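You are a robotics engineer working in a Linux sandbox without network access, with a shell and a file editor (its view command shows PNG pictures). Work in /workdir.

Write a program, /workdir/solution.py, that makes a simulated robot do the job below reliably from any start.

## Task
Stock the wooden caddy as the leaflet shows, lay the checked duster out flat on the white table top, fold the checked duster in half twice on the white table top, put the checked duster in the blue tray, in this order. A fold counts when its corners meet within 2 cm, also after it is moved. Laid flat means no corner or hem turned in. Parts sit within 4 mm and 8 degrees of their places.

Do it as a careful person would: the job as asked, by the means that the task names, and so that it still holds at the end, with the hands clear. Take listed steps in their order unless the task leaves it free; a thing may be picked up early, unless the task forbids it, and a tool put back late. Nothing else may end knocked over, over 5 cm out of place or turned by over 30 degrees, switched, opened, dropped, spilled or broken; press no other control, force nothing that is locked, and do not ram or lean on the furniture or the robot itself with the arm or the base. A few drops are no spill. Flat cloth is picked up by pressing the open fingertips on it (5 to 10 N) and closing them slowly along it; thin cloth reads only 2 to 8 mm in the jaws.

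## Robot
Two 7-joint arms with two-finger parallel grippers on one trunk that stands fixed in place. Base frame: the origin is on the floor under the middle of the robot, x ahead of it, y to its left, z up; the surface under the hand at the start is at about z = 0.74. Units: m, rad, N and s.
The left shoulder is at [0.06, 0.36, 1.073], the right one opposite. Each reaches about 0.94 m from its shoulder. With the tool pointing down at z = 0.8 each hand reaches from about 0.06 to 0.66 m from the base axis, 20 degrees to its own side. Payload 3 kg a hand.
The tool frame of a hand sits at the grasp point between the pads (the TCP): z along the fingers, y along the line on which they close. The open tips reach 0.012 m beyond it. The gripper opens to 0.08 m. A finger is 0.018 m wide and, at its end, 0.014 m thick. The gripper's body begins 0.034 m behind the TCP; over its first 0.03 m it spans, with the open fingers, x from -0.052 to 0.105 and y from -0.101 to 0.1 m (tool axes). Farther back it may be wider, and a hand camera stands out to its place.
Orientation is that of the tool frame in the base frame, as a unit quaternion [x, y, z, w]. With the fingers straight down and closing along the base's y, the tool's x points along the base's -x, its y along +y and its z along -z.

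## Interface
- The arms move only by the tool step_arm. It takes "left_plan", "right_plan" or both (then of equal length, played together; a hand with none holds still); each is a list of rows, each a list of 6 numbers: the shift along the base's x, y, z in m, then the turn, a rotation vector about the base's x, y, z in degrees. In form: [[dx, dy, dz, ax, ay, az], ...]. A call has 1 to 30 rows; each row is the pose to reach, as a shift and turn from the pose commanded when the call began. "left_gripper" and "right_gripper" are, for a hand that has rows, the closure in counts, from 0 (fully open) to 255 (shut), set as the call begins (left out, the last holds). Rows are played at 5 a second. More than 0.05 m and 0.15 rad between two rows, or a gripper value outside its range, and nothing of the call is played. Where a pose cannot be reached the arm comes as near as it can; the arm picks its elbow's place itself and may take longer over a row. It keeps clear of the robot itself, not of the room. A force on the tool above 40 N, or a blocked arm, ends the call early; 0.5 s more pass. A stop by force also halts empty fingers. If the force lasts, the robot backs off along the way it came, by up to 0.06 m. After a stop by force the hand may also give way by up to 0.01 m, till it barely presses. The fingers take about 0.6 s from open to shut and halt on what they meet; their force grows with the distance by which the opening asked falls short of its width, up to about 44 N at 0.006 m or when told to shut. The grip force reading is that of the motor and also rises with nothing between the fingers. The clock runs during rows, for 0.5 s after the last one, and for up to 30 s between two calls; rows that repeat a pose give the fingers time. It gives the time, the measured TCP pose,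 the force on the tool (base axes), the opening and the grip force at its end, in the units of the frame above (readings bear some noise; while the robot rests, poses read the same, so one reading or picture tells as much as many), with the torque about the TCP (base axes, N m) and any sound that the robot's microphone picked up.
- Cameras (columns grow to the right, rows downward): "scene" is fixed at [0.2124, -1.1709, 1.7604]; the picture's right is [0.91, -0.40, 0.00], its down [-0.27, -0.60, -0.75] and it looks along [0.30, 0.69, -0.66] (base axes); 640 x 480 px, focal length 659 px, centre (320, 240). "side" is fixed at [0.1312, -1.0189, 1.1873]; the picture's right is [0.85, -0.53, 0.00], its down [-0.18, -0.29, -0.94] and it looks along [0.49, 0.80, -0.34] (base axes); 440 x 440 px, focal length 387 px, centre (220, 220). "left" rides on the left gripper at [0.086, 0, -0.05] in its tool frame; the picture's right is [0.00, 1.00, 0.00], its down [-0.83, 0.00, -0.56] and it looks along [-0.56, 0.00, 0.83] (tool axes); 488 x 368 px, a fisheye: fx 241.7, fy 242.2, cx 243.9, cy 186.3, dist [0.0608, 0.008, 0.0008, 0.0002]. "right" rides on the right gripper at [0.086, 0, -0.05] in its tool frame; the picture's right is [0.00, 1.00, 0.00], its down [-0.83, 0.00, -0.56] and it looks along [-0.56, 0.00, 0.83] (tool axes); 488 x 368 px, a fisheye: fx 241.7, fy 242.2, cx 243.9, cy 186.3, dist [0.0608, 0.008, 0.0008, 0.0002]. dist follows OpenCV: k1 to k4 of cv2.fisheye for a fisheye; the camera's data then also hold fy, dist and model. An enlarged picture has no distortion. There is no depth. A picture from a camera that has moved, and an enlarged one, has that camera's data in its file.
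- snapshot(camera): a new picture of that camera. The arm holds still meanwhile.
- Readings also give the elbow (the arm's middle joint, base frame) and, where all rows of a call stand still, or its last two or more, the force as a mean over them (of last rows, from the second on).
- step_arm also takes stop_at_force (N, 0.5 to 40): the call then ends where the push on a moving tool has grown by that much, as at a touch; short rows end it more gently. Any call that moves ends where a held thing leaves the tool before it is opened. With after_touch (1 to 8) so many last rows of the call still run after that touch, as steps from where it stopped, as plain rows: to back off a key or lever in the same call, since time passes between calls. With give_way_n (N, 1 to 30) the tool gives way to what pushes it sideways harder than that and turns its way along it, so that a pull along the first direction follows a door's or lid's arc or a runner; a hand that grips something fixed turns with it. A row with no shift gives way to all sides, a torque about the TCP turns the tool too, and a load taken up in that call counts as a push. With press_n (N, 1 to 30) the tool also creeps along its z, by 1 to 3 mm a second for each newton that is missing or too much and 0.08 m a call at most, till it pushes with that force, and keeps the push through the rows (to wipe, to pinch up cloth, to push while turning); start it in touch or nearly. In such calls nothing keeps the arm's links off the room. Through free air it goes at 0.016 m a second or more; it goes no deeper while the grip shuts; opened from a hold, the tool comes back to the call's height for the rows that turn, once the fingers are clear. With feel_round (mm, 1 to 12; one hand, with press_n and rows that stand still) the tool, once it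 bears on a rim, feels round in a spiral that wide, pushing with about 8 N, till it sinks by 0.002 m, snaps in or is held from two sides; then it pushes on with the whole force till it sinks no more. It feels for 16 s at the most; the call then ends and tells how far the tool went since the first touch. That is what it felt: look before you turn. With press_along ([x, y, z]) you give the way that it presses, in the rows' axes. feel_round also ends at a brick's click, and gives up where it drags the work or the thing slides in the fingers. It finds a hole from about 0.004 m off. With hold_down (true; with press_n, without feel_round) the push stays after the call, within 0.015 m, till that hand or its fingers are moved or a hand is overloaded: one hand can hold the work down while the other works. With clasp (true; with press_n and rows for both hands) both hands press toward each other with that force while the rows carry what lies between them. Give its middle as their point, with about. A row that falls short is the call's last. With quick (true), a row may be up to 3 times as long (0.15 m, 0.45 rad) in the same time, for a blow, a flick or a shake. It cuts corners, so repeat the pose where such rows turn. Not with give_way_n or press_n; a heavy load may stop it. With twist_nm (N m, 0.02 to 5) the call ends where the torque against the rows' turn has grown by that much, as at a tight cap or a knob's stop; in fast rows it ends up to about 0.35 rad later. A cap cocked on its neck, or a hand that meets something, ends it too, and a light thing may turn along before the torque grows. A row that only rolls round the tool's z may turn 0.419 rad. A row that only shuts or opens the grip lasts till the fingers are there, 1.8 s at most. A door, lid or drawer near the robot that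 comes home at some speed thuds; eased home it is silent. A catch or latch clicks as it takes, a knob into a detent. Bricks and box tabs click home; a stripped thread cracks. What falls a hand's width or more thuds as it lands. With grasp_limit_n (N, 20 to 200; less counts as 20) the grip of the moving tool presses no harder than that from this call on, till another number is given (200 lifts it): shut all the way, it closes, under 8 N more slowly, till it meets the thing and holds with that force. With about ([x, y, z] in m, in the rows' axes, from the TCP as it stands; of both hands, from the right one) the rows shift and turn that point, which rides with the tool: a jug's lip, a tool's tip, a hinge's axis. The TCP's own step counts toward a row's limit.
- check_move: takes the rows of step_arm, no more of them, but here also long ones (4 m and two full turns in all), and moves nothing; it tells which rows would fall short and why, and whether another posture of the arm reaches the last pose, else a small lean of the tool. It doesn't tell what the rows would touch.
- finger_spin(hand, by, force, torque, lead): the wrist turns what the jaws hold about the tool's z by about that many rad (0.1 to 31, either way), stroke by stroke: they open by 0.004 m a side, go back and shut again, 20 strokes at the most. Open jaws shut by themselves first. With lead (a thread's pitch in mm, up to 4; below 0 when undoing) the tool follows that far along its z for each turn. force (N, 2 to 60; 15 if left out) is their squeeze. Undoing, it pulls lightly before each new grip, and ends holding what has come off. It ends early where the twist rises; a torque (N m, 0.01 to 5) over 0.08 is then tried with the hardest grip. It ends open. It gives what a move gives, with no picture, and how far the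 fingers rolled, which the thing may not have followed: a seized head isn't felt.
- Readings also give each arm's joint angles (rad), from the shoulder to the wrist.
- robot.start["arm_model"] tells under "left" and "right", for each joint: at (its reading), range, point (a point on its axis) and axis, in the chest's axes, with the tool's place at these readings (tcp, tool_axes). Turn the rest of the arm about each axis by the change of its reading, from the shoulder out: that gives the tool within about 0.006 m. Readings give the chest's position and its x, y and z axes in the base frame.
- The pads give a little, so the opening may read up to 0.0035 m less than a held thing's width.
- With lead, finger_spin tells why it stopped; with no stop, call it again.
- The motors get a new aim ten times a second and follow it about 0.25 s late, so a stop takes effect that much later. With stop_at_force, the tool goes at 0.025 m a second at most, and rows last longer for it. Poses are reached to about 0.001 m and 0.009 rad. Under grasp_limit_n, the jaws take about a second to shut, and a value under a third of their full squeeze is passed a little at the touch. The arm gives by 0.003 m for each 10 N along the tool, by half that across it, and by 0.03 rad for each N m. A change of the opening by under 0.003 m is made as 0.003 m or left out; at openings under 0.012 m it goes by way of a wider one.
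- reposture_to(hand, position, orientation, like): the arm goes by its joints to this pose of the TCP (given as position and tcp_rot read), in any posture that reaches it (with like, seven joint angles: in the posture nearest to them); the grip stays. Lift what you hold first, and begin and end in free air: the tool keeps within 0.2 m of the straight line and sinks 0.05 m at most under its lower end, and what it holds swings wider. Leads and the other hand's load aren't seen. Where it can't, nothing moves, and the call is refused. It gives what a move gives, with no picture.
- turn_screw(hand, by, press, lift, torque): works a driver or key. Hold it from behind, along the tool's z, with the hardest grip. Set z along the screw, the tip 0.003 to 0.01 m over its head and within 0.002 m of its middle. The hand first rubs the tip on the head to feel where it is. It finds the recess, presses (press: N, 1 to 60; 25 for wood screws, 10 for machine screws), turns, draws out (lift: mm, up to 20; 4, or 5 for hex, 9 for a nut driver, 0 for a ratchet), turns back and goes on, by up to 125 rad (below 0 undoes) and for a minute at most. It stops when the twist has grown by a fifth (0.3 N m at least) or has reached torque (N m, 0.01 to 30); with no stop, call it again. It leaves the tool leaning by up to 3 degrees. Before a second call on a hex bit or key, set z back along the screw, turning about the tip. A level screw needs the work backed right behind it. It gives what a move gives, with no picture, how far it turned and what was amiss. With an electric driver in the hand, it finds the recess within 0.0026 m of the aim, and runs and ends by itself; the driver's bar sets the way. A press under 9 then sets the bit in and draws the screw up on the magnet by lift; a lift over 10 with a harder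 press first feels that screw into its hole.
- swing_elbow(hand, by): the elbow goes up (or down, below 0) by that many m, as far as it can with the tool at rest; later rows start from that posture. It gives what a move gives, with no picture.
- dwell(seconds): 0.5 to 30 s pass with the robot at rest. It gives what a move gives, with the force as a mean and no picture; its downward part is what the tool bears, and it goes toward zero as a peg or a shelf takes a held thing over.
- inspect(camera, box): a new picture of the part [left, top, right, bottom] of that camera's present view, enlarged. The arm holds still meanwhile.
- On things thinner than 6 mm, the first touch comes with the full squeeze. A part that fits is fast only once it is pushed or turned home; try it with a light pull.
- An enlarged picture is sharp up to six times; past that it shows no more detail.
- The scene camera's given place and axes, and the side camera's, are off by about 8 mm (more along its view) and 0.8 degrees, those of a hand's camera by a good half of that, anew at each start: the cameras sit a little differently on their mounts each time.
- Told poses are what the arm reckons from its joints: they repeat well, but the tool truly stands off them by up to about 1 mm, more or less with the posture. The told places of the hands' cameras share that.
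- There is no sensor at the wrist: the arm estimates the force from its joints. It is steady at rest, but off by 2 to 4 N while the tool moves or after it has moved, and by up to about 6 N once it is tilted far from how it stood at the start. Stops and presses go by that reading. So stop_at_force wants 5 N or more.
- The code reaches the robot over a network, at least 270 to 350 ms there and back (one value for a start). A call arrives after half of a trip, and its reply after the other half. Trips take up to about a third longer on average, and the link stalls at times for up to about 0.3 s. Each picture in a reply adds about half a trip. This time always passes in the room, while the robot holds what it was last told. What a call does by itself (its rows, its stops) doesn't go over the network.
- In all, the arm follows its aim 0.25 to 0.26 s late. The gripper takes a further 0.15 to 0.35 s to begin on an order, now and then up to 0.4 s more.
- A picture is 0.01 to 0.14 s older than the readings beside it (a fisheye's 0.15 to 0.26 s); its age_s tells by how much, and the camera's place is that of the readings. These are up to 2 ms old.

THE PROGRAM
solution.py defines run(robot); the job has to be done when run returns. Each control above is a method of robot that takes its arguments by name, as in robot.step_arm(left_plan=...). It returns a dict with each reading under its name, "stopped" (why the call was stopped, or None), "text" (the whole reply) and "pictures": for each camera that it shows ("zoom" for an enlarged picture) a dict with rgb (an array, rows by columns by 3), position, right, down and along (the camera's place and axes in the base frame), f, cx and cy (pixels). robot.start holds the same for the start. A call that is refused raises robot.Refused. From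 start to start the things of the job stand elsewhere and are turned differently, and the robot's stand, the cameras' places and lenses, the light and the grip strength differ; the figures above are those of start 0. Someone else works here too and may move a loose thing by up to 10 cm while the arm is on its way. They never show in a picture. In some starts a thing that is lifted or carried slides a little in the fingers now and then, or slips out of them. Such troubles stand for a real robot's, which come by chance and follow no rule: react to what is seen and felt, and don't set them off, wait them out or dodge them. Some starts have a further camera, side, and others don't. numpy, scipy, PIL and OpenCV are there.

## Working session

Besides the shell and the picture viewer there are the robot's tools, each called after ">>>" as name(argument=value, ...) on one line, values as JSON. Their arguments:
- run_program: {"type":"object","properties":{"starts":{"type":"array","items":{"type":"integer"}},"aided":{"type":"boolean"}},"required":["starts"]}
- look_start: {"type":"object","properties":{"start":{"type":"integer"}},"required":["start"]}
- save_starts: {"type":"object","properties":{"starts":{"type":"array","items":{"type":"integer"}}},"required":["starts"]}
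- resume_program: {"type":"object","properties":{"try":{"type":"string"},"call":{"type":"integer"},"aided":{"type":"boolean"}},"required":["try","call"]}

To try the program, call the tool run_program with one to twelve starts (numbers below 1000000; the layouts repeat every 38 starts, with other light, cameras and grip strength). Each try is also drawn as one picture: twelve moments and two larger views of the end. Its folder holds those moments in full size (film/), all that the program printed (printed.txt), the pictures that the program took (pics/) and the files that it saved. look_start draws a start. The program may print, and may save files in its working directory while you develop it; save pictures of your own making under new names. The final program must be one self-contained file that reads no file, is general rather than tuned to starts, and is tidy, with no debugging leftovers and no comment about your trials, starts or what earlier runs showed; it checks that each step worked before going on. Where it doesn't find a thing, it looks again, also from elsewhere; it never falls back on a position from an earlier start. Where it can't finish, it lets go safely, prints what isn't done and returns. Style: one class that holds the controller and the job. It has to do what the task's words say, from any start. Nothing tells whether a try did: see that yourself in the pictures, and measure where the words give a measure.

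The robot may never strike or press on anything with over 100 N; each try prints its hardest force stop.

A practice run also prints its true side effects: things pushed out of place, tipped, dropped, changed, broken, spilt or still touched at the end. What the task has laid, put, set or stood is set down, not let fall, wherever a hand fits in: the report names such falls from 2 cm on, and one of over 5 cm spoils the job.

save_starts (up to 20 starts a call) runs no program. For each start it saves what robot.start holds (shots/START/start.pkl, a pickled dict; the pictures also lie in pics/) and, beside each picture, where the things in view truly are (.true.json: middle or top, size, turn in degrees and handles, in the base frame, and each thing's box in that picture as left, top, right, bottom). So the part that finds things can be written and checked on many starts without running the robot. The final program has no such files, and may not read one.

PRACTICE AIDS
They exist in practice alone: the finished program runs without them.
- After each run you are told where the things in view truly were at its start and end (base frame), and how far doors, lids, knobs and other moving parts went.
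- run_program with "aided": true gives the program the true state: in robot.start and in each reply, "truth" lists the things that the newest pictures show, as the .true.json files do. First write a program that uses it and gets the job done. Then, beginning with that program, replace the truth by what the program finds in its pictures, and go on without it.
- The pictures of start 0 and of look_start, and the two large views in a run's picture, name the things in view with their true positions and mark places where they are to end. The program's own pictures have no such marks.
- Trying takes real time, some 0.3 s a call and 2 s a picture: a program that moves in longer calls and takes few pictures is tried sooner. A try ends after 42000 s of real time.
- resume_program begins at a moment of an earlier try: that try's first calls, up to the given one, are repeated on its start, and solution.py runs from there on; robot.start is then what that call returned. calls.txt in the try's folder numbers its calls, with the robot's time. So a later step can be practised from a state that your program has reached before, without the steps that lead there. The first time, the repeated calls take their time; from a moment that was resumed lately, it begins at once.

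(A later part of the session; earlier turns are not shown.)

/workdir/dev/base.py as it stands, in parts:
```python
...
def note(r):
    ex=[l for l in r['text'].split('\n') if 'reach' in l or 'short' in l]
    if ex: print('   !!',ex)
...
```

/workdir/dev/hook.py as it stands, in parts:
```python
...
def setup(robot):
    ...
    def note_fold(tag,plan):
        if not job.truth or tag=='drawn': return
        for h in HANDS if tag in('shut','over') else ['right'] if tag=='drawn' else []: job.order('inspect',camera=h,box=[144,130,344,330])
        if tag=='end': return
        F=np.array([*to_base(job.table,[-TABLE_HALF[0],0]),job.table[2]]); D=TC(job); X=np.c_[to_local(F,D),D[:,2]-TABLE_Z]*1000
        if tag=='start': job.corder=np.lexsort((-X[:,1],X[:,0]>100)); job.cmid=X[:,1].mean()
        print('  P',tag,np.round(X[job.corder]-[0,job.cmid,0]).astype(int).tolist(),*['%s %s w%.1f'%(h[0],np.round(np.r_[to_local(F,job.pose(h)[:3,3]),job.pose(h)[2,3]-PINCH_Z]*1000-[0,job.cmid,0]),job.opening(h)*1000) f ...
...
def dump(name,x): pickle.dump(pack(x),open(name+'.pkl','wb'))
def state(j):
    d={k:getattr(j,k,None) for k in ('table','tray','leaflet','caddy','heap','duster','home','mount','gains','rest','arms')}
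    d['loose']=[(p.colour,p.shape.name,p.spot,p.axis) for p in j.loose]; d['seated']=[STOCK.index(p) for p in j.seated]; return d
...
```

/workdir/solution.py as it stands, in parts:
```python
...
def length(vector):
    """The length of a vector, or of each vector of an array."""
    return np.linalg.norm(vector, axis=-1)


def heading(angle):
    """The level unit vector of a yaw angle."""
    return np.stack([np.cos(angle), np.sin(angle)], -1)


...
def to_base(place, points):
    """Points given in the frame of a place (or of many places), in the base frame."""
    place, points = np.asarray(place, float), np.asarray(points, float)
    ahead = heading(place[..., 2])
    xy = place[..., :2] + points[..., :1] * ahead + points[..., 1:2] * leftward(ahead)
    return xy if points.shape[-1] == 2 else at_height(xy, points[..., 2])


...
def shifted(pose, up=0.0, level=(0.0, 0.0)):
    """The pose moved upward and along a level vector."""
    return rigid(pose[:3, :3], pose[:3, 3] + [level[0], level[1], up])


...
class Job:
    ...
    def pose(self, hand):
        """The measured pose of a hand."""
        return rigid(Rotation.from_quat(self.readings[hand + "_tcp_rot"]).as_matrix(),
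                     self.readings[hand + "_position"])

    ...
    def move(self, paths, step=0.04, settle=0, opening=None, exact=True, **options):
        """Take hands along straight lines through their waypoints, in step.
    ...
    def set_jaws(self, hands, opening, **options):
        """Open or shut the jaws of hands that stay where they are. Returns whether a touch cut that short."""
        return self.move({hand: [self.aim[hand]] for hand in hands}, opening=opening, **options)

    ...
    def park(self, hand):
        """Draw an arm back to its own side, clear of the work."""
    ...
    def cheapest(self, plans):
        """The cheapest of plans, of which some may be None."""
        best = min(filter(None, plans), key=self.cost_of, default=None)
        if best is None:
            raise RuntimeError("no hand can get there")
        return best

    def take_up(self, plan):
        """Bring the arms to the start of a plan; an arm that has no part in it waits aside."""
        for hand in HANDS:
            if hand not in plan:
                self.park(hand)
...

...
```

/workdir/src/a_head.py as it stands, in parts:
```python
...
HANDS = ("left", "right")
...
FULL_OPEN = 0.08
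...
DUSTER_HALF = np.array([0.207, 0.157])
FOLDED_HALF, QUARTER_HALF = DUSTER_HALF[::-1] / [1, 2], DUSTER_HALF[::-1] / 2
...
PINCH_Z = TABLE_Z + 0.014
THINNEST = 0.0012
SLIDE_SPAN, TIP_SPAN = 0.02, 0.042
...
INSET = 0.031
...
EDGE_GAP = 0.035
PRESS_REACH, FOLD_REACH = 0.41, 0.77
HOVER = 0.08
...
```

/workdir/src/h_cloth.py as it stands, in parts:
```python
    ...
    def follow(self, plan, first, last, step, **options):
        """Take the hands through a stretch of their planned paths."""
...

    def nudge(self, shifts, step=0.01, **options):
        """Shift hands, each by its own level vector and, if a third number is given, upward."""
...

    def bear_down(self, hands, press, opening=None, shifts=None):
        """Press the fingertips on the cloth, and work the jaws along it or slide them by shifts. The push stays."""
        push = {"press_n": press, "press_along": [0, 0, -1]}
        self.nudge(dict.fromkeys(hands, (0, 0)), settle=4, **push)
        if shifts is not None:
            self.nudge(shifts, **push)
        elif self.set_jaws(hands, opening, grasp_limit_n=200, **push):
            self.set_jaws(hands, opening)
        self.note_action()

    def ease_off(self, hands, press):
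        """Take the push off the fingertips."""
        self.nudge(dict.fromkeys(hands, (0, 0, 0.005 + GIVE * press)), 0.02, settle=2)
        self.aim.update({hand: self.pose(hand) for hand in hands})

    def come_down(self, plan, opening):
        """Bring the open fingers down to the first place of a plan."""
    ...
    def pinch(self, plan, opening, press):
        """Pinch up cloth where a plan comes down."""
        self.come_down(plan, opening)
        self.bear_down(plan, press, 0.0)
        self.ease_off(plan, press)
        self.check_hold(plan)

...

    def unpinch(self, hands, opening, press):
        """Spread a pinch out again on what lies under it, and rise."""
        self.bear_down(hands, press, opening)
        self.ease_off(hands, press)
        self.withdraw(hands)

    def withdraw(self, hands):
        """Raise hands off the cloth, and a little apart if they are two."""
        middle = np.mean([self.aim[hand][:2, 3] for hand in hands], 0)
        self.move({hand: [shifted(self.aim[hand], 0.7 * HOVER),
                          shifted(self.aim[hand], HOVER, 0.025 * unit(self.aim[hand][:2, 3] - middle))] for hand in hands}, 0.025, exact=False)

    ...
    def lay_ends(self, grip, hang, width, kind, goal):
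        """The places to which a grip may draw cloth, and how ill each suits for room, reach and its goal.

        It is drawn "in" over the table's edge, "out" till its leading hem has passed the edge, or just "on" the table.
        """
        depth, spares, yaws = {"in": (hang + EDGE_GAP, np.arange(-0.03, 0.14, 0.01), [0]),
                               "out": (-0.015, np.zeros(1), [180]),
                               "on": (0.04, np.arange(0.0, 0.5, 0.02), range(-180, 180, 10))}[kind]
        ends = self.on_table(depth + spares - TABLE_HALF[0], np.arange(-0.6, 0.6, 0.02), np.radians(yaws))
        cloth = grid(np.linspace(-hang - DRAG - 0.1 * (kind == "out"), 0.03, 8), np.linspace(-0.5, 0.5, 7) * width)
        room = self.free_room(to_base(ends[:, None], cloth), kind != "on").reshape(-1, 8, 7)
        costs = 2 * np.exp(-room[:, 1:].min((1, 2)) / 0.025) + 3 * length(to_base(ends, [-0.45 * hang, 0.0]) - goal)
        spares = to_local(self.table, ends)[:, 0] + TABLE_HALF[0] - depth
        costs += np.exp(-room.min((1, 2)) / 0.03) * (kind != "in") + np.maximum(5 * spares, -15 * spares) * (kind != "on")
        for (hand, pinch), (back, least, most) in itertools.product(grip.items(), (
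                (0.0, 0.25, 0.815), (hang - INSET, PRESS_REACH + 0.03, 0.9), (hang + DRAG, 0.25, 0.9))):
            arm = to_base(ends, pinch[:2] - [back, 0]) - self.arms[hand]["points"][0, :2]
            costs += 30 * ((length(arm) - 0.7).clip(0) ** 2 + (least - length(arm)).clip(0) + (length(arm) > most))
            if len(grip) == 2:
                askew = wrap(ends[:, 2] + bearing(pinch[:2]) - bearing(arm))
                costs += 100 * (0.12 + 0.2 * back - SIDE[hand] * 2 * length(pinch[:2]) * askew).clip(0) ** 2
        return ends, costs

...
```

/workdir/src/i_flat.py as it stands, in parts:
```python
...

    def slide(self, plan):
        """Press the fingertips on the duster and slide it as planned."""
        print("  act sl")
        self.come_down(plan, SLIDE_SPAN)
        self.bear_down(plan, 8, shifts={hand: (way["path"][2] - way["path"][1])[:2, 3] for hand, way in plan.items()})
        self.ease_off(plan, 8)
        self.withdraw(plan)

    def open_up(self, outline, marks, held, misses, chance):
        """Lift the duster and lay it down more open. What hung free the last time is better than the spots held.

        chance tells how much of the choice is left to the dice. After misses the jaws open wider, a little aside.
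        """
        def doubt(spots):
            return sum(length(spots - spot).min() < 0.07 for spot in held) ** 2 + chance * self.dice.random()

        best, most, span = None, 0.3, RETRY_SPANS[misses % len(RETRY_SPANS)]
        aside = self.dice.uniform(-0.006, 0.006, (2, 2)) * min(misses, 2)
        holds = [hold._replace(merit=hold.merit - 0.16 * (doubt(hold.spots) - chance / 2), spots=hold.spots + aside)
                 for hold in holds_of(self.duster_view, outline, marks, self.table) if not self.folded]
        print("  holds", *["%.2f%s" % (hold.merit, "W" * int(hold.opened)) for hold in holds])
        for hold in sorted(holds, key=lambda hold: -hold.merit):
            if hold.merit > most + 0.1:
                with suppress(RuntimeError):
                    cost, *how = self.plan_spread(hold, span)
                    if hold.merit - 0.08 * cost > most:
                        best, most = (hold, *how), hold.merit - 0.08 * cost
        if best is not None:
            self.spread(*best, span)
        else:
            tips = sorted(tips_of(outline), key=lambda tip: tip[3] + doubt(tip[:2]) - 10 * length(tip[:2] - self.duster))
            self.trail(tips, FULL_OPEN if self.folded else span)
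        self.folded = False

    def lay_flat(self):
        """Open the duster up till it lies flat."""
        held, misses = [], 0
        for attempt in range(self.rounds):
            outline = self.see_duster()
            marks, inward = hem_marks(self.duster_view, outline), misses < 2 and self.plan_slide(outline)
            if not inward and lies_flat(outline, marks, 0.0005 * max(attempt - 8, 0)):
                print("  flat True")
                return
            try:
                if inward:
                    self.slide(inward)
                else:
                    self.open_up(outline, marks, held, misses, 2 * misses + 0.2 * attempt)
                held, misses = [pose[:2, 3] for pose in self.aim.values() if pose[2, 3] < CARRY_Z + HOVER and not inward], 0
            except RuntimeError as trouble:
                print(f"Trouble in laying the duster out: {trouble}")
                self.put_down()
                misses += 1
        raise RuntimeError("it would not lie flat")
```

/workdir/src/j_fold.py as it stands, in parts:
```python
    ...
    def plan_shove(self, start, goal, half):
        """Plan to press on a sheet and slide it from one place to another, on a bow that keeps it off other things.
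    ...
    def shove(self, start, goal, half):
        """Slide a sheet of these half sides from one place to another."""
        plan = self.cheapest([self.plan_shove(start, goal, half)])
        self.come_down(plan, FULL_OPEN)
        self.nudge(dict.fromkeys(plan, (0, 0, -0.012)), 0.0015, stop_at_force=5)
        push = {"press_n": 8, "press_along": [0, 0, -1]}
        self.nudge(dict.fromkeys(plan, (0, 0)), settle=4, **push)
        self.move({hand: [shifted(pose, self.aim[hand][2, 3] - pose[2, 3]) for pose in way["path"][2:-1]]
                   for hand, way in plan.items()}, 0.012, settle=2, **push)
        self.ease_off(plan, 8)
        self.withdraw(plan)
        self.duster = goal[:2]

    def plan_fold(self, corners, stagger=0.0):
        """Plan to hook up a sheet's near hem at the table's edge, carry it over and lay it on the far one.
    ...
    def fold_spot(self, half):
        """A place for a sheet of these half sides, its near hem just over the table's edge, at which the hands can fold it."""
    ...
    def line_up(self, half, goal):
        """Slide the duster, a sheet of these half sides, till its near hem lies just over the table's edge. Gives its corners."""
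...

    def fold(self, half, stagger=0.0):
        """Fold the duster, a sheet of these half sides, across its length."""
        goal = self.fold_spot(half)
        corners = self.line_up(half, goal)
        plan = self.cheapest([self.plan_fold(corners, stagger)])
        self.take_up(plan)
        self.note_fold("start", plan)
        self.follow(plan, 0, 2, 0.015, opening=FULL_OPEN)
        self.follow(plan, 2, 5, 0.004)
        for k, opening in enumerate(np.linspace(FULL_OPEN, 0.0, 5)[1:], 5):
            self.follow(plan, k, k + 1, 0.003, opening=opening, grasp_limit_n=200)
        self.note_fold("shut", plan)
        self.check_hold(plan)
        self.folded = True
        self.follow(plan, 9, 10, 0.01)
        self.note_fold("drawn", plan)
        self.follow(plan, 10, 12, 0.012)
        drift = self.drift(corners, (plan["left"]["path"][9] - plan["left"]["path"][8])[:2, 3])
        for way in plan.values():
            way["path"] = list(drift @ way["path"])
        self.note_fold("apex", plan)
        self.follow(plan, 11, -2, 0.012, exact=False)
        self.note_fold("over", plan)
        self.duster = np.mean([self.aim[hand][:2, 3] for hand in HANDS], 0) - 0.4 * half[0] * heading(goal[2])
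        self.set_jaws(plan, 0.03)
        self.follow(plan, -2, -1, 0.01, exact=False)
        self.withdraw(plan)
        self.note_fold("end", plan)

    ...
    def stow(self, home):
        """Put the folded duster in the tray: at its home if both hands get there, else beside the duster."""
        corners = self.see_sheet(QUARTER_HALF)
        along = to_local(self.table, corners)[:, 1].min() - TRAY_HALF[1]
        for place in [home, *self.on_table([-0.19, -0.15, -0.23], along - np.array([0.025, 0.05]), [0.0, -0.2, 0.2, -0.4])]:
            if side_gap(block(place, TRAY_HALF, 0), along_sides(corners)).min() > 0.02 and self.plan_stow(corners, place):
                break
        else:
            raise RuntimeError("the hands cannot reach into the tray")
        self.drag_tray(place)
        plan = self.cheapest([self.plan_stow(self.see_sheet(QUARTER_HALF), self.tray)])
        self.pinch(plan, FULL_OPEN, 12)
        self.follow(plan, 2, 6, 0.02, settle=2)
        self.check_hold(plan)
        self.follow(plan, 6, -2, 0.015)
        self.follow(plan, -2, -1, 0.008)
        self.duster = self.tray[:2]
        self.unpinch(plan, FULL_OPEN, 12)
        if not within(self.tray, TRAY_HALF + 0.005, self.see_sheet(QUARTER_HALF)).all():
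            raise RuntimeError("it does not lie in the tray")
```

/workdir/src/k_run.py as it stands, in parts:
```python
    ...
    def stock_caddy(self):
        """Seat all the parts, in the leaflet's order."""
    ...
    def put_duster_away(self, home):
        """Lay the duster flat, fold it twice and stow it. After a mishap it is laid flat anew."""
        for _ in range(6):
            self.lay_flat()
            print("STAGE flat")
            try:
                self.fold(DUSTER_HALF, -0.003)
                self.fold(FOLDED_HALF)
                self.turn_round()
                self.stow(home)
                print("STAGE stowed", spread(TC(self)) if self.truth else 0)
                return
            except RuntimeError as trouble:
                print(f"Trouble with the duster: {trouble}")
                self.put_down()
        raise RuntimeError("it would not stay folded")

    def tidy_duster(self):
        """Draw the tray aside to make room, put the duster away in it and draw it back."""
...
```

View /workdir/view/a.png

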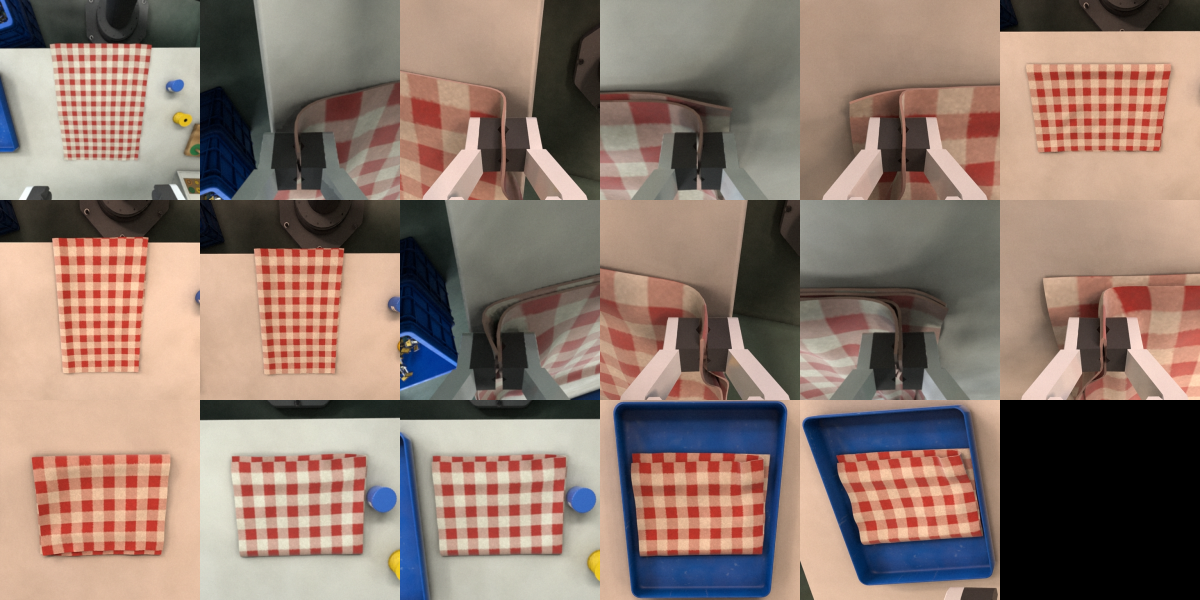

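```bash
cd /workdir && python3 - <<'E'
s=open('src/h_cloth.py').read()
a=s.index('    def bear_down'); b=s.index('    def ease_off')
s=s[:a]+'''    def bear_down(self, hands, press):
        """Feel gently for the cloth and press the fingertips on it. Gives the options of a move that keep the push up."""
        for hand in hands:
            self.nudge({hand: (0, 0, -0.012)}, 0.0015, stop_at_force=5)
        push = {"press_n": press, "press_along": [0, 0, -1]}
        self.nudge(dict.fromkeys(hands, (0, 0)), settle=4, **push)
        return push

    def work_jaws(self, hands, opening, press):
        """Open or shut the jaws along the cloth that they press on."""
        if self.set_jaws(hands, opening, grasp_limit_n=200, **self.bear_down(hands, press)):
            self.set_jaws(hands, opening)
        self.ease_off(hands, press)

    def slide(self, plan, opening):
        """Press the fingertips on the duster and slide it as planned."""
        self.come_down(plan, opening)
        push = self.bear_down(plan, 8)
        self.move({hand: [shifted(pose, self.aim[hand][2, 3] - pose[2, 3]) for pose in way["path"][2:-1]]
                   for hand, way in plan.items()}, 0.012, settle=2, **push)
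        self.ease_off(plan, 8)
        self.withdraw(plan)

'''+s[b:]
s=s.replace('''        self.bear_down(plan, press, 0.0)
        self.ease_off(plan, press)
''','''        self.work_jaws(plan, 0.0, press)
''')
a=s.index('    def unpinch'); b=s.index('    def withdraw'); s=s[:a]+s[b:]
s=s.replace("(hang - INSET, PRESS_REACH + 0.03, 0.9)","(hang - INSET, 0.42, 0.9)")
open('src/h_cloth.py','w').write(s)
s=open('src/a_head.py').read()
s=s.replace("PRESS_REACH, FOLD_REACH = 0.41, 0.77","PRESS_REACH, FOLD_REACH = 0.36, 0.77").replace("THINNEST = 0.0012","THINNEST, DOUBLE = 0.0012, 0.00215")
open('src/a_head.py','w').write(s)
s=open('src/i_flat.py').read()
a=s.index('    def slide'); b=s.index('    def open_up'); s=s[:a]+s[b:]
s=s.replace("                    self.slide(inward)","                    print(\"  act sl\")\n                    self.slide(inward, SLIDE_SPAN)")
open('src/i_flat.py','w').write(s)
s=open('src/j_fold.py').read()
a=s.index('        plan = self.cheapest([self.plan_shove(start, goal, half)])'); b=s.index('        self.duster = goal[:2]')
s=s[:a]+'        self.slide(self.cheapest([self.plan_shove(start, goal, half)]), FULL_OPEN)\n'+s[b:]
s=s.replace('''        self.unpinch(plan, FULL_OPEN, 12)
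''','''        self.work_jaws(plan, FULL_OPEN, 12)
        self.withdraw(plan)
''')
a=s.index('    def fold(self'); b=s.index('        self.folded = True')
s=s[:a]+'''    def hook(self, plan, thickness):
        """Lift a hem with the outer fingers and shut the jaws on it. Unless they then hold that much, it is laid back."""
        self.take_up(plan)
        self.note_fold("start", plan)
        self.follow(plan, 0, 2, 0.015, opening=FULL_OPEN)
        self.follow(plan, 2, 5, 0.004)
        for k, opening in enumerate(np.linspace(FULL_OPEN, 0.0, 5)[1:], 5):
            self.follow(plan, k, k + 1, 0.003, opening=opening, grasp_limit_n=200)
        self.note_fold("shut", plan)
        if min(map(self.opening, HANDS)) > thickness:
            return True
        print("Trouble hook missed")
        self.set_jaws(plan, 0.03)
        self.nudge(dict.fromkeys(plan, -0.035 * heading(self.table[2])), exact=False)
        self.withdraw(plan)
        return False

    def fold(self, half, thickness, stagger=0.0):
        """Fold the duster, a sheet of these half sides and at least this thickness, across its length."""
        goal = self.fold_spot(half)
        for farther in (0.0, 0.002, 0.004):
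            corners = self.line_up(half, to_base(goal, [-farther, 0.0, goal[2]]))
            plan = self.cheapest([self.plan_fold(corners, stagger)])
            if self.hook(plan, thickness):
                break
        else:
            raise RuntimeError("its hem could not be taken")
'''+s[b:]
open('src/j_fold.py','w').write(s)
s=open('src/k_run.py').read()
s=s.replace("self.fold(DUSTER_HALF, -0.003)","self.fold(DUSTER_HALF, THINNEST, -0.002)").replace("self.fold(FOLDED_HALF)","self.fold(FOLDED_HALF, DOUBLE)")
open('src/k_run.py','w').write(s)
E
cat > dev/f5.py <<'E'
class Enough(BaseException): pass
def run(robot):
    job=setup(robot); note=job.note_duster; job.rounds=30; job.draw=0
    def counted(*a):
        note(*a)
        if time.time()-job.t0>3600 and not job.folded or job.ndust>60: job.drag_tray=lambda g:None; raise Enough
    job.note_duster=counted
    try:
        job.stock_caddy(); print('STAGE stocked',job.ncall); dump('stocked',state(job))
        job.tidy_duster()
        for h in HANDS: job.park(h)
    except Enough: pass
    except Exception: traceback.print_exc(file=sys.stdout)
    dump('state',state(job))
E
tools/build.sh dev/hook.py dev/f5.py; python3 -m pyflakes solution.py 2>&1 | head; grep -n "note_action\|unpinch\|bear_down" src/*; cd tools; python3 feas.py 23
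```

```text
python3.13: No module named pyflakes
src/h_cloth.py:57:    def bear_down(self, hands, press):
src/h_cloth.py:67:        if self.set_jaws(hands, opening, grasp_limit_n=200, **self.bear_down(hands, press)):
src/h_cloth.py:74:        push = self.bear_down(plan, 8)
23 work -0.08 | g 0.01 d0.00 [0, 9] tilt 0.00 0.40 2s 0.31/0.1 0.21/0.1 | g -0.02 d0.00 [1, 3] tilt 0.20 0.40 1s 0.21/0.6 0.17/0.5
```

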